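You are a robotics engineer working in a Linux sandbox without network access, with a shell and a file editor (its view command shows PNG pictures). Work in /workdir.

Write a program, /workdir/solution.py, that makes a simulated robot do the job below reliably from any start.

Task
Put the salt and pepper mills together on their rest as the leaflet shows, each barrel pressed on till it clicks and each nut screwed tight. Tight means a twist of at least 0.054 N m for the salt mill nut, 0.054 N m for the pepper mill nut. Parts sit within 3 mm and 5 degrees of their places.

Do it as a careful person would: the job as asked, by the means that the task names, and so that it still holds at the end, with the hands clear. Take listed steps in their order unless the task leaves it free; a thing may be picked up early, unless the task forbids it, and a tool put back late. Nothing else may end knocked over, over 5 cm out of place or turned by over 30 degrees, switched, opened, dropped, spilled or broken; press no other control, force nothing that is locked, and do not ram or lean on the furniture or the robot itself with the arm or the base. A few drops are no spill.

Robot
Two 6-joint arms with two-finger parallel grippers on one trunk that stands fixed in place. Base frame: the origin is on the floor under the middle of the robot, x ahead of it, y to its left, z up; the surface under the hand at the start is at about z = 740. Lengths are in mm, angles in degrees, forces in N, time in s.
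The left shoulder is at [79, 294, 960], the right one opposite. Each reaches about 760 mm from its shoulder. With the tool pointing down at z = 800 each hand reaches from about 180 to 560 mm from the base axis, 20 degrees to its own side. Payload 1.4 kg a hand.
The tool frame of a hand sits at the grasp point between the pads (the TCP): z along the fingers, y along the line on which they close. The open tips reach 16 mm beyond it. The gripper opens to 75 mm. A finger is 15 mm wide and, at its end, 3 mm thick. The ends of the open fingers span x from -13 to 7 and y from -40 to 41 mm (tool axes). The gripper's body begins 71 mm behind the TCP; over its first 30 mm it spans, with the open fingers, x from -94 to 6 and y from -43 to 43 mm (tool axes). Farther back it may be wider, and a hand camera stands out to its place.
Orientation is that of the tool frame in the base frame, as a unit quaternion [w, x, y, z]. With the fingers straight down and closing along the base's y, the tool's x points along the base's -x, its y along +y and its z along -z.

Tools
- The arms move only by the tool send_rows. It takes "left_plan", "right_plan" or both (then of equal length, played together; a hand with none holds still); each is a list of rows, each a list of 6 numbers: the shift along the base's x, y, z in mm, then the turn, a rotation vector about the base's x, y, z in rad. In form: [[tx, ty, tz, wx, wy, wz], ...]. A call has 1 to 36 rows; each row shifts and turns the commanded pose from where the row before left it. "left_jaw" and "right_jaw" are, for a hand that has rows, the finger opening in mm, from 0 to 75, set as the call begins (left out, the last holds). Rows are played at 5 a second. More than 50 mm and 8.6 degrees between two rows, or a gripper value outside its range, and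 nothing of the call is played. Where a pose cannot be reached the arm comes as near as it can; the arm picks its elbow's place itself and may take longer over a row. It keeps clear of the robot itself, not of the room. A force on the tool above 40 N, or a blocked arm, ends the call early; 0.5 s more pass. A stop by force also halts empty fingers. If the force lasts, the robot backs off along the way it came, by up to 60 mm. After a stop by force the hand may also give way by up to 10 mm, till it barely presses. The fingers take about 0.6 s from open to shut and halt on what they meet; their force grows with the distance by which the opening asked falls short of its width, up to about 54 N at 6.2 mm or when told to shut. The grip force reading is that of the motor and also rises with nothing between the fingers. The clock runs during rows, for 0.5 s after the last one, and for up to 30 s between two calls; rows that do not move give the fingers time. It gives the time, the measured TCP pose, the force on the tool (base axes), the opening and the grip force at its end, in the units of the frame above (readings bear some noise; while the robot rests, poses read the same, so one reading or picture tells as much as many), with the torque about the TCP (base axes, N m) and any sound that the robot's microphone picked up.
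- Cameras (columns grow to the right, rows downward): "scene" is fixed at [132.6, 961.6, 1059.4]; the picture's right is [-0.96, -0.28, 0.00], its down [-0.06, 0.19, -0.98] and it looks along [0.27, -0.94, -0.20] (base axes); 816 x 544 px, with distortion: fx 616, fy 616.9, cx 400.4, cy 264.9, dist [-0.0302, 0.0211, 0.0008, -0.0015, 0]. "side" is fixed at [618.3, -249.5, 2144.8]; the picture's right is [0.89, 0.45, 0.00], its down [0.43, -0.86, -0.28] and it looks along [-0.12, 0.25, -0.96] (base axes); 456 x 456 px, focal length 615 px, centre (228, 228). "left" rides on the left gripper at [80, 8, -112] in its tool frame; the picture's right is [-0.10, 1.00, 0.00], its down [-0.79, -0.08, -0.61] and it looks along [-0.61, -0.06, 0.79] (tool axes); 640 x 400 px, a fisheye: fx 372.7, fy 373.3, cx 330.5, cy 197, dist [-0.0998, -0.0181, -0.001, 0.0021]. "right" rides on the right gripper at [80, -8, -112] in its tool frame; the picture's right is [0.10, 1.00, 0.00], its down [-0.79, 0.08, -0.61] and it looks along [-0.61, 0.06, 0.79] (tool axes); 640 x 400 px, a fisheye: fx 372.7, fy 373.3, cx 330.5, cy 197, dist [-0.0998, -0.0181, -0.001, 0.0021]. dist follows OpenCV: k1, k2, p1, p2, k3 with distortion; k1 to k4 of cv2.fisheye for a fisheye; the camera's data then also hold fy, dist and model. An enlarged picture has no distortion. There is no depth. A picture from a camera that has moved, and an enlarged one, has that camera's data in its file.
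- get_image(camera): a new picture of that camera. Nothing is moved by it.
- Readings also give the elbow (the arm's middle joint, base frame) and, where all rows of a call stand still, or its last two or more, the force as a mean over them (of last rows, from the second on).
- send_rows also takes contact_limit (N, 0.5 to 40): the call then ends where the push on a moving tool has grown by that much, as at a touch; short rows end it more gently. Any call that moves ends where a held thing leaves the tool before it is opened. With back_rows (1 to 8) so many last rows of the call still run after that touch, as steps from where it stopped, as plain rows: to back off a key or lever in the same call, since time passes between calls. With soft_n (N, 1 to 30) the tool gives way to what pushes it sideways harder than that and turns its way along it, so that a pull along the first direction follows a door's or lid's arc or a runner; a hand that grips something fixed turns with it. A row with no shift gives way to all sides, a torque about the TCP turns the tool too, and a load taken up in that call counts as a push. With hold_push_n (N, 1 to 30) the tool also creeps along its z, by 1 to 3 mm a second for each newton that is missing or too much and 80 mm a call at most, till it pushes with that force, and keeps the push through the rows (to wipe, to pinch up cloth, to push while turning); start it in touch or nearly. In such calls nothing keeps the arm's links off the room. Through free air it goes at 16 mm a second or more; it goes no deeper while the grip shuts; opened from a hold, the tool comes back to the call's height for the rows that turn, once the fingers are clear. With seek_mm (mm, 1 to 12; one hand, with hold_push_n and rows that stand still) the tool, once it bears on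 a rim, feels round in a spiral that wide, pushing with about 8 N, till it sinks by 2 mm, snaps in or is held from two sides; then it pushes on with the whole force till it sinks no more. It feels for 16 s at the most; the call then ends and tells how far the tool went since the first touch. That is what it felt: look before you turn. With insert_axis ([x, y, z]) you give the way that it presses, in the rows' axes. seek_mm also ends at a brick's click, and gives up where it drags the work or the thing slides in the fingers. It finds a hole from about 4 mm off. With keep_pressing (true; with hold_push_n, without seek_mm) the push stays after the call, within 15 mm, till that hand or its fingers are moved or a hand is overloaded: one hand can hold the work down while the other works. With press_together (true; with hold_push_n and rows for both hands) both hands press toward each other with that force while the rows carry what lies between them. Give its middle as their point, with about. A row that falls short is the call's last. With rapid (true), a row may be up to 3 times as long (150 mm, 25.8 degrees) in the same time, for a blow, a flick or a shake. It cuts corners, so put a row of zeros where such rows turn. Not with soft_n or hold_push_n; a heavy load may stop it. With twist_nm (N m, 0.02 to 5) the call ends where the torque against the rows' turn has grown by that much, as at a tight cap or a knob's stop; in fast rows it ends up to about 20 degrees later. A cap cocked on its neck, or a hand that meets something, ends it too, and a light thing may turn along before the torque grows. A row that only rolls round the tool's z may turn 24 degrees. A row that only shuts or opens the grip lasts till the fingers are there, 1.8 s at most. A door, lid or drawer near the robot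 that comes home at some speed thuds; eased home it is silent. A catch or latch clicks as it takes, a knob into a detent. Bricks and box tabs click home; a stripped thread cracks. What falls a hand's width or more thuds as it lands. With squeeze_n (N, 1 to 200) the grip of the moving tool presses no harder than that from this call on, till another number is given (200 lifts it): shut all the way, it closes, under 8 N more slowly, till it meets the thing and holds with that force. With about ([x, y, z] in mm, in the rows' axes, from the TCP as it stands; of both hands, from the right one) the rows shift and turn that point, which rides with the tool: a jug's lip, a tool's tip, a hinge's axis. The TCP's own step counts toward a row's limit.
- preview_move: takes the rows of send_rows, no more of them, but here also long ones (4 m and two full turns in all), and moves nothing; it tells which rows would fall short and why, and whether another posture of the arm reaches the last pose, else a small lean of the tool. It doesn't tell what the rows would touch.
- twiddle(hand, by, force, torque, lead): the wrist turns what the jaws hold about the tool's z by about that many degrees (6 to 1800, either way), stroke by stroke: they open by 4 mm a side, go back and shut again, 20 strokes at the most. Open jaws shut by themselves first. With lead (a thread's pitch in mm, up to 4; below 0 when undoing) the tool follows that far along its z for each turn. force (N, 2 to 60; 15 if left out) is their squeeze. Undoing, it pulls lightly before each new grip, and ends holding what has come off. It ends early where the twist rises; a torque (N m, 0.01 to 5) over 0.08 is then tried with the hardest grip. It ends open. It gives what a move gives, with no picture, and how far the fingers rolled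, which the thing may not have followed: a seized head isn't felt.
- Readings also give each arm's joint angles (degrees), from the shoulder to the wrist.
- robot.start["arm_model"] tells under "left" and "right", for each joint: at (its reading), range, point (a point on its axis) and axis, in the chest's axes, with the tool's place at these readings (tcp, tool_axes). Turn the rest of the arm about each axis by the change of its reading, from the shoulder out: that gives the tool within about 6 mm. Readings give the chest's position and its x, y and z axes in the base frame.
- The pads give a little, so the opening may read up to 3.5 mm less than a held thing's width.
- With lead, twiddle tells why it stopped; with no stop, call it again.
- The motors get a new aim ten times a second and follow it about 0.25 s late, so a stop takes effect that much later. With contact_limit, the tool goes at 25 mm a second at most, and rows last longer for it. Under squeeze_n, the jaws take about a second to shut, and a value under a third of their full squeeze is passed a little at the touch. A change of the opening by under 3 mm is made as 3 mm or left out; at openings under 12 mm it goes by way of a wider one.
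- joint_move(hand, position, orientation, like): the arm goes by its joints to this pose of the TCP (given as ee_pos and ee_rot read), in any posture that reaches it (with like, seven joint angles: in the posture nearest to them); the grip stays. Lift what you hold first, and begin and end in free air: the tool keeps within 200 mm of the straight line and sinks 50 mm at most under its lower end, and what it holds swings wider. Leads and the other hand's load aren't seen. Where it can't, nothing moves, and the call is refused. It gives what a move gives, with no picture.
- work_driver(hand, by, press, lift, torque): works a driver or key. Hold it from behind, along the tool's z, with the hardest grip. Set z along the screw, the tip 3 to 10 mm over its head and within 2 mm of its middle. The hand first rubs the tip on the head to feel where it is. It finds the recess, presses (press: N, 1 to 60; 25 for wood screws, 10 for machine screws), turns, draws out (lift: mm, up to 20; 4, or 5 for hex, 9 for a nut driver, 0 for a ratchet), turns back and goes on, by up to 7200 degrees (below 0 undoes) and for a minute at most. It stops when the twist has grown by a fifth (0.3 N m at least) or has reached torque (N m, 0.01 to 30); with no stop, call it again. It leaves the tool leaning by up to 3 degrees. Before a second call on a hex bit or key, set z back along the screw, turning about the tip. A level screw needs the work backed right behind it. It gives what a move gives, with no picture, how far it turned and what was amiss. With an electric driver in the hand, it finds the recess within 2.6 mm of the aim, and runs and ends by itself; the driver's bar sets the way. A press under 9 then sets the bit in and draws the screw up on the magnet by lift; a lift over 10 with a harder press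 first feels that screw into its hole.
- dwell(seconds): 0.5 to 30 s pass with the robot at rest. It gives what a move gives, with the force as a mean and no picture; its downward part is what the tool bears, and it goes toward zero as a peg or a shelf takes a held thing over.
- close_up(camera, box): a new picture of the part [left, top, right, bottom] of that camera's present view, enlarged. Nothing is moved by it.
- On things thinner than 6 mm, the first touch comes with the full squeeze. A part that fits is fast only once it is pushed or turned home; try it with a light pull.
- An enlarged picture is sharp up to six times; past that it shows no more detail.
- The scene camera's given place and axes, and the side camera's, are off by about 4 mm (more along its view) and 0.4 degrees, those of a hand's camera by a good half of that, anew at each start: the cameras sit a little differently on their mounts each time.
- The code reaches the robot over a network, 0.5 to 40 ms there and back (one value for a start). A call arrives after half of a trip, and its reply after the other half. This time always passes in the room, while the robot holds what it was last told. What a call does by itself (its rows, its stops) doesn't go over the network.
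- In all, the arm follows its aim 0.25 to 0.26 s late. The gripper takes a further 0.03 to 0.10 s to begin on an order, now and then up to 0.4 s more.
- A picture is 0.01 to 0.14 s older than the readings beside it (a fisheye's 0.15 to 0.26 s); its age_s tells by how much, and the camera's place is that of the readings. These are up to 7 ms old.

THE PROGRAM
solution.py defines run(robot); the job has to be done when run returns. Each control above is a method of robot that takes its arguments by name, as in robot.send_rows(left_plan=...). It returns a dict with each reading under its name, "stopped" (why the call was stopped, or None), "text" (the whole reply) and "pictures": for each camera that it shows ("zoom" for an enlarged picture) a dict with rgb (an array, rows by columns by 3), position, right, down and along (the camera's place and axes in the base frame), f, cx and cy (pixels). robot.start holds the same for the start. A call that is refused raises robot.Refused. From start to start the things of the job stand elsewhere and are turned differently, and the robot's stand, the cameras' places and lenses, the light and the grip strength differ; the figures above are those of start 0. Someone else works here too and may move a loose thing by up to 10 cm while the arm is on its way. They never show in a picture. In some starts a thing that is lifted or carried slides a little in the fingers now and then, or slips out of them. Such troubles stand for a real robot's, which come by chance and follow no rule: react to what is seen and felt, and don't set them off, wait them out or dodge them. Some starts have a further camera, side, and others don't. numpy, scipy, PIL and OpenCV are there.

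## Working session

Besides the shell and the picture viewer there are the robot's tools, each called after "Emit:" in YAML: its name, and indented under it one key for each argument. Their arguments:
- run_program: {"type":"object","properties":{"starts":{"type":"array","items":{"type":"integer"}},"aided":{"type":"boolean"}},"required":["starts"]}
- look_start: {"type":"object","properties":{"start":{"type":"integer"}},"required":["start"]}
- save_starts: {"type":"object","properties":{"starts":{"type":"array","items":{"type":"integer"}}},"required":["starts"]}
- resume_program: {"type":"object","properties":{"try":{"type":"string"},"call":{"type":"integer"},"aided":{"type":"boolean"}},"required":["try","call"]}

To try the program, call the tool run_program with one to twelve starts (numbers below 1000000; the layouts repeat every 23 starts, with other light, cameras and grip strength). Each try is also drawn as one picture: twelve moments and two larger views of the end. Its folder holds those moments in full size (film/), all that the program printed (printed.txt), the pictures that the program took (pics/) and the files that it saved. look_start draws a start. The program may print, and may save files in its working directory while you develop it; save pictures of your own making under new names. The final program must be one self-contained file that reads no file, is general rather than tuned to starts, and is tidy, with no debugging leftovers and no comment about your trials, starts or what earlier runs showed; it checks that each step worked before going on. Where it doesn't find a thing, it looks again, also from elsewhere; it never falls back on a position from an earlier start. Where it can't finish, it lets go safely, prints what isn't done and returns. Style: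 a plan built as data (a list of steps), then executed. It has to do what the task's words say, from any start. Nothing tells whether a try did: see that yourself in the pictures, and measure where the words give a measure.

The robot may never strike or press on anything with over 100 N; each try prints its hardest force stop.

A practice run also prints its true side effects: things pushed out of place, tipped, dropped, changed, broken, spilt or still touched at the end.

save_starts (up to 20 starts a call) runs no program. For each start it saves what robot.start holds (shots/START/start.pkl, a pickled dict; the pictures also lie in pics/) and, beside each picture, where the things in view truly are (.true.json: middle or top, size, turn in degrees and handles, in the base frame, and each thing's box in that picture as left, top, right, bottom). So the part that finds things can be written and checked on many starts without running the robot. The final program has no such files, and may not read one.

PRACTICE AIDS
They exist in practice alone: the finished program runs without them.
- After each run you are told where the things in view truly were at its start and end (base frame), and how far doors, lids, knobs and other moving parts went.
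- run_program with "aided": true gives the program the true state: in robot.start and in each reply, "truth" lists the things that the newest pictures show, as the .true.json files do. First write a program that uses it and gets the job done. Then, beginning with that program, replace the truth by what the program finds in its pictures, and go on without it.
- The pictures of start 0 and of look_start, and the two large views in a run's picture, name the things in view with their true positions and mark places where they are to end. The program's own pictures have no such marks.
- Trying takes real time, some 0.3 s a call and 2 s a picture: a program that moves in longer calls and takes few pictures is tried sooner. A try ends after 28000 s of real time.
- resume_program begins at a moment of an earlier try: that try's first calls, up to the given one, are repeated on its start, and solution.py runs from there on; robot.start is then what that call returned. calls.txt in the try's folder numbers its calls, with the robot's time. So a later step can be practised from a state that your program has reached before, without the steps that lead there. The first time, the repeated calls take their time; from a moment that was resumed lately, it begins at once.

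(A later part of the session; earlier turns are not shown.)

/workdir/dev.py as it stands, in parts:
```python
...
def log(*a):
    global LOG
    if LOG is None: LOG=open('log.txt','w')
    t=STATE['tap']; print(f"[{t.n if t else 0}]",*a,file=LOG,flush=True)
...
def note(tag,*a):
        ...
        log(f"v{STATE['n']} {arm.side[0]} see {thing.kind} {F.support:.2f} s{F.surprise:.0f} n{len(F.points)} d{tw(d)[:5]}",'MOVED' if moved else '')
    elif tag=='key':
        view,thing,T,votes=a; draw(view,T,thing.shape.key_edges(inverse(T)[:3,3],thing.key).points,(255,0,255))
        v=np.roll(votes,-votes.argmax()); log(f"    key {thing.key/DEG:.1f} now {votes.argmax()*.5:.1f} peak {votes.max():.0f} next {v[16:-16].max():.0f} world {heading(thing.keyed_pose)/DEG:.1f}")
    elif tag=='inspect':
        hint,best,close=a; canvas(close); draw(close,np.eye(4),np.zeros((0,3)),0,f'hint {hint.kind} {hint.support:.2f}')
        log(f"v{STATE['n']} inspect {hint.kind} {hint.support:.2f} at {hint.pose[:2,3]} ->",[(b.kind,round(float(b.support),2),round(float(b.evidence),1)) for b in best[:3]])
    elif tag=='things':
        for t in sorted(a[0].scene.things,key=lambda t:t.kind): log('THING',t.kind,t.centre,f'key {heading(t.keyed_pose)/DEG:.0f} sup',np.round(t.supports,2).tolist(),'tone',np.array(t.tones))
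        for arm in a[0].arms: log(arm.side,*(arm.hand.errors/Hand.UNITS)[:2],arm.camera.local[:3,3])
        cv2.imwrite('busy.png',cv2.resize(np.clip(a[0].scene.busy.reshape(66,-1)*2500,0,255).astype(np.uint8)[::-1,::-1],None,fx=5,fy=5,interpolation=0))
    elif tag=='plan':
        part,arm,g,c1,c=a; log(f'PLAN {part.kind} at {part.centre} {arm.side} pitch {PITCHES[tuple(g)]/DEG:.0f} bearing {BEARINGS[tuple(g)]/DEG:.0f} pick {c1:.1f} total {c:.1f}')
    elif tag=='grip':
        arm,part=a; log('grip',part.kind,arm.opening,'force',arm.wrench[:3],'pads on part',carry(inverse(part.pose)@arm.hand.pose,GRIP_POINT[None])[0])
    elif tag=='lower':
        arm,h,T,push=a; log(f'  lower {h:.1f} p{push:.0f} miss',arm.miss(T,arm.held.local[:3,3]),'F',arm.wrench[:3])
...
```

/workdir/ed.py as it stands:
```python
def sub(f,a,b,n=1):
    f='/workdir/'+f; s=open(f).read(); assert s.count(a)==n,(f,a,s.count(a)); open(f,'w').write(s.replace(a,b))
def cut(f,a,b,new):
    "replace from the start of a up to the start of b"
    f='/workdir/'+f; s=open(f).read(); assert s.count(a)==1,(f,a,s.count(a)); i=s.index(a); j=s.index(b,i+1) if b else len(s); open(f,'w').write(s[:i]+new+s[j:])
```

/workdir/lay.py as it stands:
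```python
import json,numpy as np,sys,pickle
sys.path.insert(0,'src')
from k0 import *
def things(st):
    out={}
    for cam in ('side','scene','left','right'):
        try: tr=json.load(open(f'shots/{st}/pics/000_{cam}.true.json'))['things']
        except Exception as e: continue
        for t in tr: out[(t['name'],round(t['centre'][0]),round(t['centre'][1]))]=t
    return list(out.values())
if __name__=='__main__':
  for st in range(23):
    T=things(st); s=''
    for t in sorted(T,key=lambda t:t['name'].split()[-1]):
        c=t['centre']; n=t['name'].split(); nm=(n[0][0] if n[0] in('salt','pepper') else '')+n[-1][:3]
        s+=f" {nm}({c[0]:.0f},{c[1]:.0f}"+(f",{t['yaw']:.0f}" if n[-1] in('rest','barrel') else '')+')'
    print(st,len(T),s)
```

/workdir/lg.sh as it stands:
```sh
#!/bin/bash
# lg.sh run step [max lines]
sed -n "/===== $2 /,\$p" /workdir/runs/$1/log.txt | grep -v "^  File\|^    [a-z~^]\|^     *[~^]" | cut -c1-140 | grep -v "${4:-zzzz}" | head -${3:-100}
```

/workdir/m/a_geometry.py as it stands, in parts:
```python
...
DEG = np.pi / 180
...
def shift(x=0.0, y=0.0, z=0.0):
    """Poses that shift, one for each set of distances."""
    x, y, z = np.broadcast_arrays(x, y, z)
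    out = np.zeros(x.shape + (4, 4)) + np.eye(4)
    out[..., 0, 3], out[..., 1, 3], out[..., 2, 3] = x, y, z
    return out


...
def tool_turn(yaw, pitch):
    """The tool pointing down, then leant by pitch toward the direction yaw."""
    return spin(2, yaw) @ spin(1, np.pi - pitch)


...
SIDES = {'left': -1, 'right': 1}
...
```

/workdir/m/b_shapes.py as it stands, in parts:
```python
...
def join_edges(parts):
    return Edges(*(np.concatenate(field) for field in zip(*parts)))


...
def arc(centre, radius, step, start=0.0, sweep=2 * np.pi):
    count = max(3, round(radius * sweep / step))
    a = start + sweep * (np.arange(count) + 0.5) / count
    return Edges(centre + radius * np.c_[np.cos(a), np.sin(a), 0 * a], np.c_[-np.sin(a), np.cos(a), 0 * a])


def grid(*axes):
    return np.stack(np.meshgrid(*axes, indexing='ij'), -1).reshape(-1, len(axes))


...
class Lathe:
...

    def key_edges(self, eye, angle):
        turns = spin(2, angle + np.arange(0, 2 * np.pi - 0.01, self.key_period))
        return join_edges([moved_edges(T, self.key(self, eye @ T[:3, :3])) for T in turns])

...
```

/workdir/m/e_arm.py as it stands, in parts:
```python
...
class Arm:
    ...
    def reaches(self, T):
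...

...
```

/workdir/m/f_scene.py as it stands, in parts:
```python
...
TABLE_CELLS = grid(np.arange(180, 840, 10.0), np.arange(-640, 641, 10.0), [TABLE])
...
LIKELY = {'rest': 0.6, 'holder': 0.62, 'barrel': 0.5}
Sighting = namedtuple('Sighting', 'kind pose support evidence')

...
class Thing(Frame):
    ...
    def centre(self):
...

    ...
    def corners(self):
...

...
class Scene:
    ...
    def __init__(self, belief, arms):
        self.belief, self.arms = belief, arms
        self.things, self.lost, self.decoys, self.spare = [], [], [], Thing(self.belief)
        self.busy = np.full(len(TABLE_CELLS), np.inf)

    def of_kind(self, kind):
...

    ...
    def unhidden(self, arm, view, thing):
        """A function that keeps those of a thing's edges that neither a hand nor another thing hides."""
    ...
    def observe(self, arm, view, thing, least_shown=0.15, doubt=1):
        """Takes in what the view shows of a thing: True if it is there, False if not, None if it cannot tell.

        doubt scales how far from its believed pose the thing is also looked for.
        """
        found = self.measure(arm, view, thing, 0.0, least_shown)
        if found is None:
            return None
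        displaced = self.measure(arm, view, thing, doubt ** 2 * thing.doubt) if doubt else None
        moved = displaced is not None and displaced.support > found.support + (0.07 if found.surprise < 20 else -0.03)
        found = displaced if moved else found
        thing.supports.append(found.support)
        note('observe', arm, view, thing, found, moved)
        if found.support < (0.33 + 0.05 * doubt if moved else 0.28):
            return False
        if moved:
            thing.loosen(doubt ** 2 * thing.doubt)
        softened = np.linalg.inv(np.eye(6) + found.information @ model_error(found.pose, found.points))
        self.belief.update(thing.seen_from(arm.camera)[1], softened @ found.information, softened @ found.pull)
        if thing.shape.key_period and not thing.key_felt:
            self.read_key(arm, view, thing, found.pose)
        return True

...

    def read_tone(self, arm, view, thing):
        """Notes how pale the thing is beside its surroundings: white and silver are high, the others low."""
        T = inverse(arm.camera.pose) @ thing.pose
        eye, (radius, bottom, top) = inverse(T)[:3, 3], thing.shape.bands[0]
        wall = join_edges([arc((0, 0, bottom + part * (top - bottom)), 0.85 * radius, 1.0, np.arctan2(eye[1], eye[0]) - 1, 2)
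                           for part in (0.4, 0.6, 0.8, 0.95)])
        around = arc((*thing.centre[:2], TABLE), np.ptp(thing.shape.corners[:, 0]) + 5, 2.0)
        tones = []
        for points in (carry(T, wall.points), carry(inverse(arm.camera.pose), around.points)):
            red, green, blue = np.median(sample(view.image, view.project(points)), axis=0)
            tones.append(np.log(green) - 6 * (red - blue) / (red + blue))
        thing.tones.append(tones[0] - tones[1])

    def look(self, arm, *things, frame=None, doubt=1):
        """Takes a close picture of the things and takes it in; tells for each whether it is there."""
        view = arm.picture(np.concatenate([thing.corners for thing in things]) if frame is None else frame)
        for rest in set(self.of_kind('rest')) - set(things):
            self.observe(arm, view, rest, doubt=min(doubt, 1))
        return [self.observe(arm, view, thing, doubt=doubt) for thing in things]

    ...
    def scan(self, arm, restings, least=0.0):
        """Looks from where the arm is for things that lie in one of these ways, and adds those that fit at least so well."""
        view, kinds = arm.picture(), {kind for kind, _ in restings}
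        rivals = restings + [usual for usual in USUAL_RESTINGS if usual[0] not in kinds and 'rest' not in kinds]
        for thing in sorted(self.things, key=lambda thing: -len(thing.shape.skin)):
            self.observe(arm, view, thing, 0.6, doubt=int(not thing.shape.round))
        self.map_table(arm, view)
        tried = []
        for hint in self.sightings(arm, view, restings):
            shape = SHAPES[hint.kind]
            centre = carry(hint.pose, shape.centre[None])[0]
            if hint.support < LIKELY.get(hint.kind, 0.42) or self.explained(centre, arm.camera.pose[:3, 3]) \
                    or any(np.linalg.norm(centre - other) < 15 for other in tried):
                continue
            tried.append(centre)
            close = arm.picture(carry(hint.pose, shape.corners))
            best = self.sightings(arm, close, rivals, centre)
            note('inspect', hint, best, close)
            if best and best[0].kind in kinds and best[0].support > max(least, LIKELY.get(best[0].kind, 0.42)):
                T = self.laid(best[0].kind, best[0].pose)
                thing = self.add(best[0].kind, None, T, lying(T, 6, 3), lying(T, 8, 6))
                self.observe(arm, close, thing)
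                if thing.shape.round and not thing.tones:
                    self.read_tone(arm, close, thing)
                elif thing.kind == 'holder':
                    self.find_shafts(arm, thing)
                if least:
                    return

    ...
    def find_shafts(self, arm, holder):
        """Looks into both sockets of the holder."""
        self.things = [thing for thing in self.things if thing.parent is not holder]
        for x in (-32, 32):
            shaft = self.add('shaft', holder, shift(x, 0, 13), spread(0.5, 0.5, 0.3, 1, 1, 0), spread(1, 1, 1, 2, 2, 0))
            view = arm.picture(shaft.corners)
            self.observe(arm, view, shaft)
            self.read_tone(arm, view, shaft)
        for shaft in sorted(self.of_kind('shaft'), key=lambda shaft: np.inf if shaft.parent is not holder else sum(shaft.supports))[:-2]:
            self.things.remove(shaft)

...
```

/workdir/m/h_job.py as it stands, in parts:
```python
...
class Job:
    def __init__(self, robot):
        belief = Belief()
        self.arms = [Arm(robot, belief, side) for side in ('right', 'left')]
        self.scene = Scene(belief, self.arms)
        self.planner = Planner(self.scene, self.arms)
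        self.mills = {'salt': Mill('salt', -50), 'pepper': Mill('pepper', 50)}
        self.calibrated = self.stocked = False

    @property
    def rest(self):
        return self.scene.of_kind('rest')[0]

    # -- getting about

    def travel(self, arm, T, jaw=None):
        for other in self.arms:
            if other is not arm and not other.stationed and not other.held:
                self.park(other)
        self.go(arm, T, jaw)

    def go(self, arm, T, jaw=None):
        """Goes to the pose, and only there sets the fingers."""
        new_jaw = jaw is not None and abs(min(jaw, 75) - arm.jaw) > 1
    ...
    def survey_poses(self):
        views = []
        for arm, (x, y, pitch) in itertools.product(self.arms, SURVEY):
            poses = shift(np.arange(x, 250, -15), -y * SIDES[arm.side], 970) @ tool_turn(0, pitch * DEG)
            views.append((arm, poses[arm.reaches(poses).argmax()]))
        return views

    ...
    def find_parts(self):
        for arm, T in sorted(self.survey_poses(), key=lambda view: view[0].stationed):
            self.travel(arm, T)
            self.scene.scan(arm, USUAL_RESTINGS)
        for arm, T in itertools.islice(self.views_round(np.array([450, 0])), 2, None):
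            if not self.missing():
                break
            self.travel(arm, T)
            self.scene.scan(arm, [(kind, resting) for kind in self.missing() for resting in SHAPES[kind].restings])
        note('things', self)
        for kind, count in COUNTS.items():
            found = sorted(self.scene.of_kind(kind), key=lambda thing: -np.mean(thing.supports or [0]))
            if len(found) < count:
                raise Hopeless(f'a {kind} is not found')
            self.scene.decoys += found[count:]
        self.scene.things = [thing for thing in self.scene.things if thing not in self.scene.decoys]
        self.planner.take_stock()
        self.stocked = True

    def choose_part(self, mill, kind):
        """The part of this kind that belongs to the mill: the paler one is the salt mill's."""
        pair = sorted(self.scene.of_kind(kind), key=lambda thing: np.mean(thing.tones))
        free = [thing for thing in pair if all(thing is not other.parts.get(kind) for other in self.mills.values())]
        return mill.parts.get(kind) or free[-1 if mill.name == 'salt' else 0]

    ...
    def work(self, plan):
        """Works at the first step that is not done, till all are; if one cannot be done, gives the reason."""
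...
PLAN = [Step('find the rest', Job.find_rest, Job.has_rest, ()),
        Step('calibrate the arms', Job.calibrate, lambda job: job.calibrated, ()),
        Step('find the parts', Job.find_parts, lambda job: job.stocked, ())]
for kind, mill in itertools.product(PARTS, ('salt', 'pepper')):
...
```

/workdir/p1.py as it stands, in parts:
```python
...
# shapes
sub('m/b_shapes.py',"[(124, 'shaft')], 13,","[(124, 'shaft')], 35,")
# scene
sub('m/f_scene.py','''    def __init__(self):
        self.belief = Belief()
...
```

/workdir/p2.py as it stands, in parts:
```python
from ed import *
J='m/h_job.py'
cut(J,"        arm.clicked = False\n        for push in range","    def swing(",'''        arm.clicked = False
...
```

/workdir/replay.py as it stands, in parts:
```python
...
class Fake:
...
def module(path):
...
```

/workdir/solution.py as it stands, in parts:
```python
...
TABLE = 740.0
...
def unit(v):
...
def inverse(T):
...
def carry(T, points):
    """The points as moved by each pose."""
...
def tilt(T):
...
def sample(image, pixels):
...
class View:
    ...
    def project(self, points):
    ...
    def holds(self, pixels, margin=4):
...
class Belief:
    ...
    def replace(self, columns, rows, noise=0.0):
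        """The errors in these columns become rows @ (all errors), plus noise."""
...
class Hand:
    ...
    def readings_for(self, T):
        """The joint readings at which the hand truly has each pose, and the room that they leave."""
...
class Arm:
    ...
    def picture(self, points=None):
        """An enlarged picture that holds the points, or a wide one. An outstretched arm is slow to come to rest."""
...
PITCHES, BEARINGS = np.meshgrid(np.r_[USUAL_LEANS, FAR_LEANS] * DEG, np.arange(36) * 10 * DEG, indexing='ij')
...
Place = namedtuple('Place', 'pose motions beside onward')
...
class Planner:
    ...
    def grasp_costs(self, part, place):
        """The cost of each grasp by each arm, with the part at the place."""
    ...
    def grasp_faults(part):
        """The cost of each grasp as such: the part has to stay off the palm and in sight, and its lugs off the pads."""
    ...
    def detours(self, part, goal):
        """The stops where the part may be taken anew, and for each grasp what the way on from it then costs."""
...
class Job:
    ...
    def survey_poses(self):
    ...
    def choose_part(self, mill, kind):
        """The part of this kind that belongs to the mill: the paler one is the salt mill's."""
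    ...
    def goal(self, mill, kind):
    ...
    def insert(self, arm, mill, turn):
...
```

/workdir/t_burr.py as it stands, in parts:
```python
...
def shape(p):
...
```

View /workdir/pics/m.png

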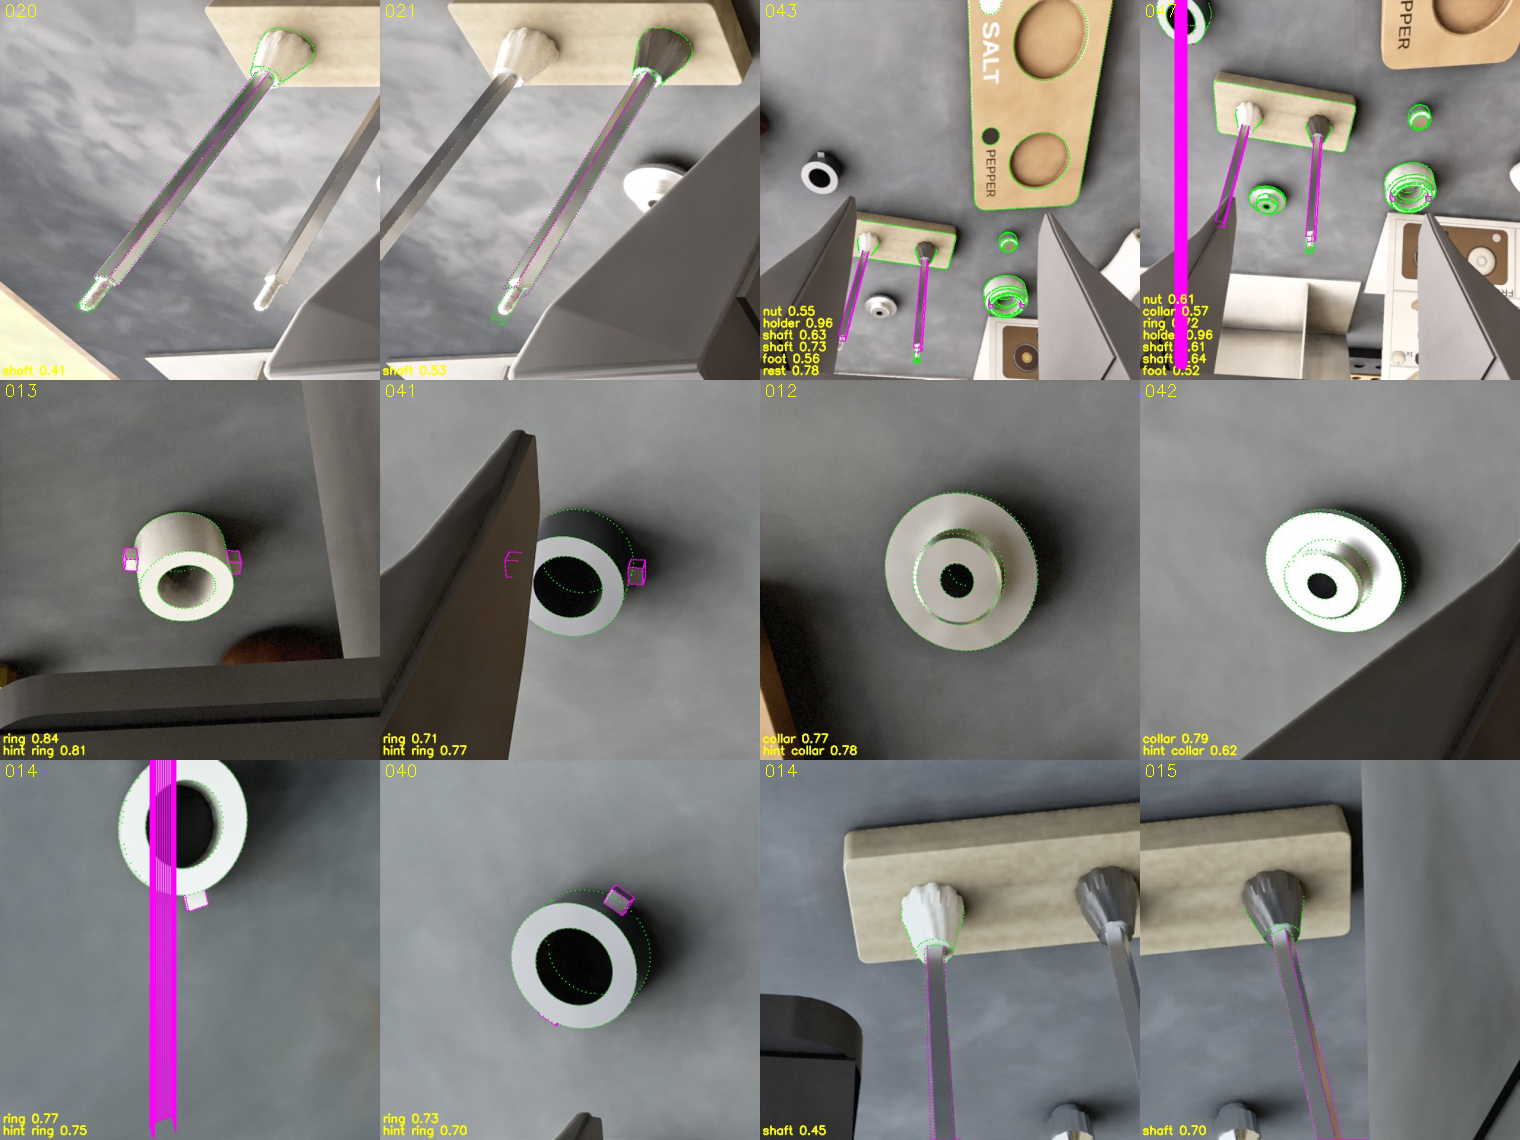

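```bash
cd /workdir; cat replay.py tapio.py; cat mock.py | head -70; cat mk.sh; tail -12 runs/022_start14/log.txt | cut -c1-200; grep -c . runs/022_start14/calls.txt
```

```text
import pickle,cv2,glob,os,sys,numpy as np
from tapio import load
class Fake:
    class Refused(Exception): pass
    def __init__(s,run):
        s.calls=load(run,False); s.start=s.calls[0][2]; s.k=0
        s.files=sorted(glob.glob(f'/workdir/runs/{run}/pics/*_zoom.png'),key=lambda f:int(os.path.basename(f).split('_')[0])); s.p=0
        n=sum(c[0]=='close_up' for c in s.calls); s.files=s.files[-n:]
    def __getattr__(s,name):
        def call(**kw):
            s.k+=1
            if s.k>=len(s.calls): raise SystemExit('end of replay')
            n,_,r=s.calls[s.k]
            assert n==name,(s.k,n,name)
            if name=='close_up':
                r['pictures']['zoom']['rgb']=cv2.imread(s.files[s.p])[...,::-1].copy(); s.file=s.files[s.p]; s.p+=1
            return r
        return call
def module(path):
    import types; m=types.ModuleType('sol'); sys.modules['sol']=m; exec(compile(open(path).read(),path,'exec'),m.__dict__); return m
import pickle,cv2,numpy as np
def load(run,pics=True):
    out=[]; f=open(f'/workdir/runs/{run}/tap.pkl','rb')
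    while True:
        try: n,kw,r=pickle.load(f)
        except (EOFError,pickle.UnpicklingError): return out
        if pics:
            for p in r['pictures'].values():
                if p['rgb'] is not None: p['rgb']=cv2.imdecode(p['rgb'],1)
        out.append((n,kw,r))
def bgr(p,g=.75): return (255*(p['rgb'][...,::-1]/255.)**g).astype(np.uint8)
# kinematic dry run of the plan on the true layouts: no pictures, no contacts
import sys,os,pickle,time,numpy as np
from replay import module
from lay import things
m=module('/workdir/solution.py')
from scipy.spatial.transform import Rotation
class Mock:
    class Refused(Exception): pass
    def __init__(s,st):
        s.start=pickle.load(open(f'/workdir/shots/{st}/start.pkl','rb')); s.r=dict(s.start,stopped=None,text='heard: snap',pictures={}); s.rows=0; s.calls=0
        s.T={side:m.forward(side,m.joint_readings(side,s.start)) for side in m.SIDES}; s.width=20
    def send_rows(s,**kw):
        s.calls+=1
        for side in m.SIDES:
            if f'{side}_plan' not in kw: continue
            k=3 if kw.get('rapid') else 1
            for row in kw[f'{side}_plan']:
                s.rows+=1
                if np.linalg.norm(row[:3])>50*k or np.linalg.norm(row[3:])>.15*k: raise s.Refused(str(row))
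                s.T[side]=m.pose(s.T[side][:3,3]+row[:3],Rotation.from_rotvec(row[3:]).as_matrix()@s.T[side][:3,:3])
            T=s.T[side]; q,room=m.joints_for(side,T)
            s.r=dict(s.r); s.r[f'{side}_joint angles']=np.insert(np.degrees(q),2,0); s.r[f'{side}_ee_pos']=T[:3,3]; s.r[f'{side}_ee_rot']=np.roll(Rotation.from_matrix(T[:3,:3]).as_quat(),1)
            if f'{side}_jaw' in kw: s.r[f'{side}_opening']=kw[f'{side}_jaw'] or s.width
        return s.r
def setup(st,quiet=True):
    robot=Mock(st); job=m.Job(robot); sc=job.scene; T=things(st); rng=np.random.default_rng(st)
    sc.look=lambda arm,*t,**k:[True]*len(t)
    for t in T:
        kind=t['name'].split()[-1]
        if kind not in m.SHAPES: continue
        c=t['centre']; P=m.shift(c[0],c[1],740)@m.spin(2,np.radians(t['yaw']))@m.SHAPES[kind].restings[kind=='barrel']
        if kind=='shaft': P=m.shift(c[0],c[1],753)
        x=sc.add(kind,None,P,m.lying(P,1,1),m.lying(P,8,6)); x.tones=[float('salt' in t['name'])]
    a,b=[x.pose[:3,3] for x in sc.of_kind('shaft')]
    h=sc.add('holder',None,m.shift(*((a+b)/2-[0,0,13]))@m.spin(2,np.arctan2(*(a-b)[1::-1])),m.spread(1,1,1,1,1,1),m.spread(1,1,1,1,1,1))
    for x in sc.of_kind('shaft'): x.hang_on(h)
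    for kind in m.PARTS:
        while len(sc.of_kind(kind))<2:
            p=np.r_[rng.uniform(300,650),rng.uniform(-350,350),740]
            if np.linalg.norm(m.skins(sc.things)[:,:2]-p[:2],axis=1).min()>50:
                x=sc.add(kind,None,m.shift(*p)@m.SHAPES[kind].restings[kind=='barrel'],m.spread(1,1,1,1,1,1),m.spread(1,1,1,1,1,1)); x.tones=[0.5]
    sc.busy[:]=0; job.planner.take_stock()
    g=m.Job.grip
    def grip(arm,part): robot.width=m.PARTS[part.kind].width-1; g(job,arm,part)
    job.grip=grip
    return robot,job
if __name__=='__main__':
    for st in map(int,sys.argv[1].split(',')):
        robot,job=setup(st); out=[]; t0=time.time()
        def note(tag,*a):
            if tag=='plan': out.append(f'{a[0].kind[:3]}:{a[1].side[0]}{m.PITCHES[tuple(a[2])]/m.DEG:.0f}/{a[4]:.0f}')
            if tag=='place' and not a[1]: out.append('STOP')
            if tag=='stroke': c=a[0]; out.append(f'[hold {c[0].side[0]}{np.degrees(np.arccos(-c[1][2,2])):.0f} turn {np.degrees(np.arccos(-c[3][2,2])):.0f} {c[4]/m.DEG:.0f} m{a[1]:.0f}]')
            if tag=='watch':
                idle,cost,T,point,arm=a; s1=point-(T@idle.camera.local)[:3,3]; s2=point-arm.camera.pose[:3,3]; out.append(f'w{cost:.0f},{np.degrees(np.arccos(m.unit(s1)@m.unit(s2))):.0f}')
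            if tag=='step' and 'press' in a[1].words: robot.width=50
            if tag=='TROUBLE':
                out.append(f'<<{a[0]}>>')
                if len(sys.argv)>2: import traceback; traceback.print_exc()
        m.note=note; m.experiment=lambda *a:None
        r=job.work(m.PLAN[3:])
        if r: out.append('FAIL '+r)
        print(st,f'{time.time()-t0:.0f}s {robot.calls}c',' '.join(out),flush=True)
#!/bin/bash
(OMP_NUM_THREADS=1 python3 mock.py ${1:-0,1,2,3,4,5,6,7,8,9,10,11} > /tmp/a.txt 2>&1 &  OMP_NUM_THREADS=1 python3 mock.py ${2:-12,13,14,15,16,17,18,19,20,21,22} > /tmp/b.txt 2>&1; wait); cat /tmp/a.txt /tmp/b.txt | python3 -c "
import sys,re
for l in sys.stdin:
    l=re.sub(r' \w+:[lr]-?\d+/[0-6](?!\d)(?! STOP)','',l.rstrip()); l=re.sub(r'(<<[^>]*>>)(.*?\1)+',r'\1*',l); print(l[:330])"
[26] ===== 2 find the parts clock 44 real 63 cpu 4
[26] TROUBLE a pose is beyond the reach of the right arm
[28] TROUBLE a pose is beyond the reach of the right arm
[30] TROUBLE a pose is beyond the reach of the right arm
[32] TROUBLE a pose is beyond the reach of the right arm
[34] TROUBLE a pose is beyond the reach of the right arm
[36] TROUBLE a pose is beyond the reach of the right arm
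[38] TROUBLE a pose is beyond the reach of the right arm
[40] TROUBLE a pose is beyond the reach of the right arm
[42] TROUBLE a pose is beyond the reach of the right arm
[44] TROUBLE a pose is beyond the reach of the right arm
[44] END a pose is beyond the reach of the right arm
44
```

```bash
cd /workdir; cp -r m m_022; python3 - <<'E'
from ed import *
cut('m/f_scene.py','    def read_tone(self','    def look(self','''    def read_tone(self, arm, view, thing):
        """Notes how pale the thing's wall is beside what it stands on: white and silver are high, the others low."""
        T = inverse(arm.camera.pose) @ thing.pose
        wall, facing = thing.shape.wall(inverse(T)[:3, 3])
        shown = self.unhidden(arm, view, thing)(T, wall).points
        floor = carry(thing.parent.pose, thing.parent.shape.corners)[:, 2].max() if thing.parent else TABLE
        around = carry(inverse(arm.camera.pose), arc((*thing.centre[:2], floor), np.ptp(thing.shape.corners[:, 0]) / 2 + 11, 2.0).points)
        around = around[view.holds(view.project(around))]
        if len(shown) > 20 and len(around) > 20:
            red, green, blue = np.transpose([np.median(sample(view.image, view.project(X)), axis=0) for X in (carry(T, shown), around)])
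            own, beside = np.log(green) - 6 * (red - blue) / (red + blue) * (thing.kind == 'nut')
            thing.tones.append((own - beside, facing ** 2 * len(shown) / len(wall.points) * min(view.f / T[2, 3], 4)))

''')
sub('m/f_scene.py','''    @property
    def keyed_pose(self):''','''    @property
    def tone(self):
        tones, weights = np.transpose([(0, 1e-6), *self.tones])
        return np.average(tones, weights=weights)

    @property
    def keyed_pose(self):''')
sub('m/f_scene.py','''        if thing.shape.key_period and not thing.key_felt:
''','''        if thing.shape.round and self.sorting and found.support > 0.4:
            self.read_tone(arm, view, thing)
        if thing.shape.key_period and not thing.key_felt:
''')
sub('m/f_scene.py','''                if thing.shape.round and not thing.tones:
                    self.read_tone(arm, close, thing)
                elif thing.kind == 'holder':''','''                if thing.kind == 'holder':''')
sub('m/f_scene.py','''            view = arm.picture(shaft.corners)
            self.observe(arm, view, shaft)
            self.read_tone(arm, view, shaft)
''','''            self.observe(arm, arm.picture(shaft.corners), shaft)
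''')
sub('m/f_scene.py','''        self.busy = np.full(len(TABLE_CELLS), np.inf)
''','''        self.busy, self.sorting = np.full(len(TABLE_CELLS), np.inf), True
''')
sub('m/b_shapes.py','''    def key_edges(self, eye, angle):''','''    def wall(self, eye):
        """Samples on the outer wall of the lowest band where it is turned to the eye, and how squarely it faces it."""
        at = self.section[self.side_of] + self.sides[self.side_of] * self.part_of[:, None]
        normal, (_, bottom, top) = self.normals[self.side_of], self.bands[0]
        chosen = (normal[:, 0] > 0.9) & (np.abs(at[:, 1] - (bottom + top) / 2) < 0.36 * (top - bottom))
        facing = unit([np.hypot(*eye[:2]), eye[2]] - at[chosen].mean(0)) @ normal[chosen].mean(0)
        arcs = [arc((0, 0, z), radius, radius / 5, np.arctan2(eye[1], eye[0]) - 0.9, 1.8) for radius, z in at[chosen]]
        return join_edges(arcs), max(facing, 0)

    def key_edges(self, eye, angle):''')
sub('m/h_job.py',"key=lambda thing: np.mean(thing.tones))","key=lambda thing: thing.tone)")
sub('m/h_job.py',"        self.stocked = True\n","        self.scene.sorting = False\n")
sub('m/h_job.py',"self.calibrated = self.stocked = False","self.calibrated = False")
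sub('m/h_job.py',"lambda job: job.stocked","lambda job: not job.scene.sorting")
sub('dev.py',"'tone',np.array(t.tones))","f'tone {t.tone:.2f}',np.round(t.tones,2).tolist())")
sub('mock.py',"x.tones=[float('salt' in t['name'])]","x.tones=[(float('salt' in t['name']),1)]")
sub('mock.py',"x.tones=[0.5]","x.tones=[(0.5,1)]")
E
cat > t_tone.py <<'E'
import sys,os,numpy as np,traceback
from replay import *
from lay import things
os.makedirs('/tmp/rp',exist_ok=True); os.chdir('/tmp/rp')
m=module('/workdir/solution.py')
def note(tag,*a):
    if tag=='TROUBLE': traceback.print_exc(); raise SystemExit
m.note=note
for run in sys.argv[1:]:
    st=int(run.split('start')[1]); job=m.Job(Fake(run))
    try: job.work(m.PLAN[:3])
    except (AssertionError,SystemExit) as e: print('ended',e)
    T=things(st%23); out=[]
    for kind in ('foot','shaft','ring','barrel','head','nut'):
        tr=[t for t in T if t['name'].endswith(kind) and 'salt' in t['name']][0]
        P=sorted(job.scene.of_kind(kind),key=lambda t:np.linalg.norm(t.centre[:2]-tr['centre'][:2]))
        if len(P)>1: out.append(f"{kind} {P[0].tone-P[1].tone:.2f}"+(' '+' '.join(str(np.round(p.tones,1).tolist()).replace(' ','') for p in P) if kind in('ring',) else ''))
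    print(st,' | '.join(out),flush=True)
E
python3 build.py x4.py 30; export OMP_NUM_THREADS=1; (python3 t_tone.py 022_start{14,} 2>&1 | tail -14 | cut -c1-160; python3 t_tone.py 022_start{0,2,3,4,5} > /tmp/a.txt 2>&1) & python3 t_tone.py 022_start{7,8,9,13,18,19} > /tmp/b.txt 2>&1; wait; cat /tmp/a.txt /tmp/b.txt | cut -c1-260
```

```text
2402 lines
    arm.move(self.planner.route(arm, T, arm.opening), still=0 if new_jaw else 2)
             ~~~~~~~~~~~~~~~~~~^^^^^^^^^^^^^^^^^^^^^
  File "/workdir/solution.py", line 1636, in route
    corners = [*self.way_up(arm, arm.hand.pose, level, back), *self.way_up(arm, goal, level, back)[::-1], arm.joints(goal)]
                                                                                                          ~~~~~~~~~~^^^^^^
  File "/workdir/solution.py", line 1003, in joints
    raise Trouble(f'a pose is beyond the reach of the {self.side} arm')
sol.Trouble: a pose is beyond the reach of the right arm
ended 
Traceback (most recent call last):
  File "/workdir/t_tone.py", line 15, in <module>
    tr=[t for t in T if t['name'].endswith(kind) and 'salt' in t['name']][0]
       ~~~~~~~~~~~~~~~~~~~~~~~~~~~~~~~~~~~~~~~~~~~~~~~~~~~~~~~~~~~~~~~~~~^^^
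IndexError: list index out of range
Traceback (most recent call last):
  File "/workdir/t_tone.py", line 15, in <module>
    tr=[t for t in T if t['name'].endswith(kind) and 'salt' in t['name']][0]
       ~~~~~~~~~~~~~~~~~~~~~~~~~~~~~~~~~~~~~~~~~~~~~~~~~~~~~~~~~~~~~~~~~~^^^
IndexError: list index out of range
Traceback (most recent call last):
  File "/workdir/t_tone.py", line 15, in <module>
    tr=[t for t in T if t['name'].endswith(kind) and 'salt' in t['name']][0]
       ~~~~~~~~~~~~~~~~~~~~~~~~~~~~~~~~~~~~~~~~~~~~~~~~~~~~~~~~~~~~~~~~~~^^^
IndexError: list index out of range
```

```bash
cd /workdir; python3 - <<'E'
from ed import *
sub('t_tone.py',"""        tr=[t for t in T if t['name'].endswith(kind) and 'salt' in t['name']][0]
""","""        tr=[t for t in T if t['name'].endswith(kind)]
        if not tr: continue
        tr=tr[0]; sg=1 if 'salt' in tr['name'] else -1
""")
sub('t_tone.py',"{P[0].tone-P[1].tone:.2f}","{sg*(P[0].tone-P[1].tone):.2f}")
E
cat > /tmp/d.py <<'E'
import sys,os,numpy as np
sys.path.insert(0,'/workdir')
from replay import *
os.makedirs('/tmp/rp',exist_ok=True); os.chdir('/tmp/rp')
m=module('/workdir/solution.py'); m.note=lambda *a:None
job=m.Job(Fake('022_start14')); job.work(m.PLAN[:2])
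for arm,T in job.survey_poses():
    q,r=arm.hand.readings_for(T); print(arm.side,T[:3,3],np.degrees(q).round(),np.degrees(r).round(1))
E
export OMP_NUM_THREADS=1; (python3 /tmp/d.py | head -8; python3 t_tone.py 022_start{0,2,3,4,5} > /tmp/a.txt 2>&1) & python3 t_tone.py 022_start{7,8,9,13,18,19} > /tmp/b.txt 2>&1; wait; cat /tmp/a.txt /tmp/b.txt | cut -c1-260
```

```text
right [ 280. -120.  970.] [30. 21. 84. 89. 85. 29.] -0.6
right [ 375. -120.  970.] [26. 31. 66. 86. 90. 25.] 2.5
right [ 470. -120.  970.] [23. 42. 47. 81. 95. 22.] 6.9
right [ 500. -120.  970.] [ 23.  34.  63.  61. 100.  20.] 25.7
right [ 500. -370.  970.] [-10.  26.  76.  55.  85.  -9.] 33.1
right [ 470. -370.  970.] [ -9.  32.  64.  74.  87. -10.] 14.4
right [ 390. -370.  970.] [-10.  26.  74.  83.  89. -11.] 5.2
right [ 280. -370.  970.] [-13.  12.  95.  87.  92. -13.] 0.9
0 
2 
3 
4 
5 
7 
8 
9 
13 
18 
19 
```

```bash
cd /workdir; sed -i "s#T=things(st%23);#os.chdir('/workdir'); T=things(st%23); os.chdir('/tmp/rp');#" t_tone.py
export OMP_NUM_THREADS=1; (python3 t_tone.py 022_start{0,2,3,4,5} > /tmp/a.txt 2>&1) & python3 t_tone.py 022_start{7,8,9,13,18,19} > /tmp/b.txt 2>&1; wait; cat /tmp/a.txt /tmp/b.txt | cut -c1-260
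```

```text
0 foot 1.76 | shaft 1.25 | ring 1.50 [[0.6,1.3],[0.6,0.3]] [[-1.1,2.5],[-1.2,0.7],[-0.4,0.7],[-0.8,0.6],[-0.7,0.7]] | barrel 0.80 | head 1.28 | nut 1.77
2 foot 1.53 | shaft 0.84 | ring 0.51 [[-0.1,0.4],[-0.1,0.3]] [[-0.3,0.1],[-0.7,0.2]] | barrel 0.32 | head 1.26 | nut 3.20
3 foot 1.45 | shaft 0.90 | ring 1.34 [[0.6,0.4],[-0.1,0.4]] [[-1.4,1.0],[-1.3,0.1],[-0.7,0.5],[-0.7,0.5]] | barrel 0.49 | head 1.47 | nut 3.46
4 foot 0.85 | shaft 0.61 | ring 1.53 [[0.4,1.8],[0.5,0.6],[0.6,0.7],[0.7,0.7],[0.8,0.9],[0.2,0.7]] [[-0.6,0.2],[-0.7,0.4],[-1.6,0.4]] | barrel 0.26 | head 0.91 | nut 3.40
5 foot 1.39 | shaft 0.98 | ring 1.02 [[0.1,0.7],[0.2,0.5]] [[-0.9,0.4],[-0.9,0.0]] | barrel 0.38 | head 1.50 | nut 3.51
7 foot 1.82 | shaft 0.89 | ring 1.67 [[0.6,0.0]] [[-1.7,0.3],[-0.6,0.3]] | barrel 0.01 | head 1.29 | nut 3.61
8 foot 0.67 | shaft 1.07 | ring 1.39 [[0.4,0.3],[0.4,0.5]] [[-1.0,0.2]] | barrel 0.39 | head 1.28 | nut 2.88
9 foot 1.63 | shaft 0.97 | ring 1.95 [[0.7,0.4]] [[-0.4,0.3],[-1.7,0.3],[-1.6,0.3]] | barrel -0.44 | head 1.13 | nut 3.49
13 foot 0.25 | shaft 0.87 | ring 1.69 [[0.7,1.5],[0.4,0.7],[0.4,0.6],[0.4,0.6],[0.7,0.7],[0.7,0.8],[0.6,0.8],[0.6,0.6],[0.6,0.9]] [[-1.1,0.8],[-0.9,0.4],[-1.2,0.8],[-1.1,0.7],[-0.9,0.4]] | barrel -0.19 | head 1.28 | nut 2.91
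18 foot 1.73 | shaft 1.28 | ring 1.18 [[0.4,1.8],[0.4,0.5],[0.5,0.4],[0.1,0.7]] [[-0.9,0.7],[-1.5,0.2],[-0.3,0.4]] | barrel 0.86 | head 1.67 | nut 3.87
19 foot 1.15 | shaft 1.12 | ring 1.49 [[0.7,0.4],[0.1,0.3],[0.1,0.3]] [[-0.5,0.3],[-1.6,0.4]] | barrel 0.77 | head 1.02 | nut 2.93
```

```bash
cd /workdir; python3 - <<'E'
from ed import *
sub('m/f_scene.py',"""        around = carry(inverse(arm.camera.pose), arc((*thing.centre[:2], floor), np.ptp(thing.shape.corners[:, 0]) / 2 + 11, 2.0).points)
""","""        radius = np.linalg.norm((carry(thing.pose, thing.shape.skin) - thing.centre)[:, :2], axis=1).max()
        around = carry(inverse(arm.camera.pose), arc((*thing.centre[:2], floor), radius + 11, 2.0).points)
""")
sub('m/f_scene.py'," * (thing.kind == 'nut')","")
cut('m/h_job.py',"            poses = shift(np.arange(x, 250, -15)","        return views","""            back, lean = grid([0, 15, 30], [0, 4, 8, 12]).T
            poses = shift(x - back, -y * SIDES[arm.side], 970) @ tool_turn(0, (pitch + lean) * DEG)
            views.append((arm, poses[(arm.hand.readings_for(poses)[1] > 2 * DEG).argmax()]))
""")
sub('m/h_job.py',"(arm.hand.readings_for(poses)[1] > 2 * DEG).argmax()","arm.reaches(poses).argmax()")
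sub('t_tone.py',"if kind in('ring',)","if kind in('x',)")
E
python3 build.py x4.py 30
export OMP_NUM_THREADS=1; (python3 t_tone.py 022_start{0,2,3,4,5} > /tmp/a.txt 2>&1) & python3 t_tone.py 022_start{7,8,9,13,18,19} > /tmp/b.txt 2>&1; wait; cat /tmp/a.txt /tmp/b.txt | cut -c1-260
```

```text
2404 lines
0 foot 3.59 | shaft 1.43 | ring 1.16 | barrel 1.98 | head 2.63 | nut 1.77
2 foot 2.61 | shaft 1.03 | ring -0.12 | barrel 1.86 | head 2.32 | nut 3.20
3 foot 3.59 | shaft 1.20 | ring 0.94 | barrel 2.17 | head 3.36 | nut 3.46
4 foot 2.69 | shaft 0.68 | ring 1.05 | barrel 2.08 | head 2.52 | nut 3.40
5 foot 3.52 | shaft 1.04 | ring 0.64 | barrel 2.50 | head 3.48 | nut 3.51
7 foot 3.82 | shaft 1.05 | ring 1.53 | barrel 2.72 | head 3.01 | nut 3.61
8 foot 1.75 | shaft 1.39 | ring 1.23 | barrel 1.71 | head 2.81 | nut 2.88
9 foot 3.18 | shaft 1.01 | ring 1.69 | barrel 0.83 | head 3.12 | nut 3.49
13 foot 1.79 | shaft 0.78 | ring 0.74 | barrel 2.64 | head 2.84 | nut 2.91
18 foot 2.85 | shaft 2.14 | ring 0.67 | barrel 3.28 | head 3.75 | nut 3.87
19 foot 2.82 | shaft 1.62 | ring 0.80 | barrel 3.24 | head 2.31 | nut 2.93
```

```bash
cd /workdir; python3 - <<'E'
from ed import *
sub('m/f_scene.py',"np.log(green) - 6 * (red - blue) / (red + blue)","np.log(green) + WARMTH.get(thing.kind, -6) * (red - blue) / (red + blue)")
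sub('m/f_scene.py',"Sighting = ","WARMTH = {'shaft': 3, 'ring': 4}\nSighting = ")
sub('m/f_scene.py','''        """Notes how pale the thing's wall is beside what it stands on: white and silver are high, the others low."""''','''        """Notes how pale the thing's wall is beside what it stands on, which is high for the salt mill's parts.

        Its ceramic burrs are warmer in hue than the steel ones, its other parts cooler than wood and brass.
        """''')
E
python3 build.py x4.py 30
export OMP_NUM_THREADS=1; (python3 t_tone.py 022_start{0,2,3,4,5} > /tmp/a.txt 2>&1) & python3 t_tone.py 022_start{7,8,9,13,18,19} > /tmp/b.txt 2>&1; wait; cat /tmp/a.txt /tmp/b.txt | cut -c1-260
```

```text
2408 lines
0 foot 3.59 | shaft 1.16 | ring 1.91 | barrel 1.98 | head 2.63 | nut 1.77
2 foot 2.61 | shaft 0.73 | ring 1.02 | barrel 1.86 | head 2.32 | nut 3.20
3 foot 3.59 | shaft 0.75 | ring 1.63 | barrel 2.17 | head 3.36 | nut 3.46
4 foot 2.69 | shaft 0.59 | ring 1.85 | barrel 2.08 | head 2.52 | nut 3.40
5 foot 3.52 | shaft 0.96 | ring 1.39 | barrel 2.50 | head 3.48 | nut 3.51
7 foot 3.82 | shaft 0.79 | ring 1.77 | barrel 2.72 | head 3.01 | nut 3.61
8 foot 1.75 | shaft 0.90 | ring 1.58 | barrel 1.71 | head 2.81 | nut 2.88
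9 foot 3.18 | shaft 0.95 | ring 2.18 | barrel 0.83 | head 3.12 | nut 3.49
13 foot 1.79 | shaft 0.91 | ring 2.33 | barrel 2.64 | head 2.84 | nut 2.91
18 foot 2.85 | shaft 0.84 | ring 1.65 | barrel 3.28 | head 3.75 | nut 3.87
19 foot 2.82 | shaft 0.86 | ring 1.91 | barrel 3.24 | head 2.31 | nut 2.93
```

```bash
cd /workdir; ./lg.sh 022_start4 7 200 "see rest\| lower \|line_up\|key " | sed -E 's/ +/ /g' | grep -v "see [a-z]* 0.[0-9]* s" | cut -c1-170 | head -24; grep -n "see ring" runs/022_start4/log.txt | tail -3
```

```text
[175] ===== 7 fit the salt mill's ring clock 242 real 439 cpu 52
[175] PLAN ring at [626.1 153.7 751.1] left pitch -36 bearing 0 pick 2.1 total 3.6
[186] grip ring 32.6 force [-1. -0.2 0.1] pads on part [-1.5 0.4 18.5]
[188] place 1.4767209733720386 True [488. -27.1 773.2]
[189] !! send_rows stopped in row 6 (left hand): the held thing left the tool; the commanded pose is now the measured one stopped in row 6 (
[189] TROUBLE the left arm was stopped: stopped in row 6 (left hand): the held thing left the tool; the commanded pose is now the measured o
[197] v77 inspect ring 0.67 at [518. 211.7] -> []
[198] v78 inspect ring 0.46 at [716.1 165.6] -> [('holder', 0.47, 3.5), ('barrel', 0.43, 3.0), ('ring', 0.37, 1.5)]
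[199] v79 inspect ring 0.49 at [824.8 153.9] -> [('nut', 0.81, 6.6), ('holder', 0.5, 4.2), ('holder', 0.4, 2.7)]
[202] v81 inspect ring 0.79 at [498.6 223.2] -> [('ring', 0.82, 7.0)]
[202] TROUBLE no way is found to bring the ring to its place
[204] TROUBLE no way is found to bring the ring to its place
[206] TROUBLE no way is found to bring the ring to its place
[208] TROUBLE no way is found to bring the ring to its place
[210] TROUBLE no way is found to bring the ring to its place
[212] TROUBLE no way is found to bring the ring to its place
[214] TROUBLE no way is found to bring the ring to its place
[216] TROUBLE no way is found to bring the ring to its place
[218] TROUBLE no way is found to bring the ring to its place
[218] END no way is found to bring the ring to its place
286:[181] v74 l see ring 0.86 s2 n149 d[ 0.3  0.4 -0.   0.1  0.3] 
289:[188] v75 l see ring 0.82 s0 n133 d[-0.   0.1  0.2 -0.1  0. ] 
303:[202] v81 l see ring 0.82 s1 n113 d[-0.  -0.   1.   0.1  0. ] 
```

```bash
cd /workdir; python3 mont.py 3 420 runs/022_start4/v/{075,077,081}.jpg; cat > /tmp/d.py <<'E'
import sys,os,numpy as np,pickle
sys.path.insert(0,'/workdir')
from replay import *
os.makedirs('/tmp/rp',exist_ok=True); os.chdir('/tmp/rp')
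m=module('/workdir/runs/022_start4/solution.py')
class X(Exception): pass
def note(tag,*a):
    if tag=='TROUBLE' and 'no way' in str(a[0]): raise X
m.note=note
job=m.Job(Fake('022_start4'))
try: job.work([s for s in m.PLAN if not s.arguments or s.arguments[0]=='salt'])
except X: pass
mill=job.mills['salt']; part=job.choose_part(mill,'ring'); P=job.planner; goal=job.goal(mill,'ring')
np.set_printoptions(precision=1,suppress=True,linewidth=200)
print(part.pose,part.key/m.DEG,[np.degrees(m.tilt(T)) for T in part.shape.restings])
origin=m.Place(part.keyed_pose,[m.shift(z=m.HOVER)],[],None)
first=P.grasp_costs(part,origin)+P.grasp_faults(part)
print('pitches',m.PITCHES[np.isfinite(first).any(0).any(1),0]/m.DEG,'bearings',m.BEARINGS[0][np.isfinite(first).any((0,1))]/m.DEG)
stops,onward=P.detours(part,goal)
print('onward pitches',m.PITCHES[np.isfinite(onward).any(0).any(1),0]/m.DEG,len(stops))
print(sorted((round(np.linalg.norm(t.centre-part.centre)),t.kind) for t in job.scene.things)[:4])
E
OMP_NUM_THREADS=1 python3 /tmp/d.py
```

```text
[[  0.    0.5   0.8 498.8]
 [  0.    0.8  -0.5 223.5]
 [ -1.    0.   -0.  757. ]
 [  0.    0.    0.    1. ]] 75.5 [np.float64(0.0), np.float64(90.0), np.float64(180.0)]
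pitches [ 84.  90.  96. 102. 108. 114. 120. 126. 132. 138. 144.] bearings [250. 260. 270. 280. 290. 300.]
onward pitches [-54.  -48.  -42.  -36.  -30.  -24.  -18.  -12.   -6.    0.    6.   12.   18.   24.   30.   36.   42.   48.   54.   60.   66.   45.   51.   57.   63.   45.   46.5  48.   49.5  51.   52.5  54.   55.5
  57.   58.5  60. ] 7
[(0, 'ring'), (64, 'foot'), (72, 'head'), (136, 'collar')]
```

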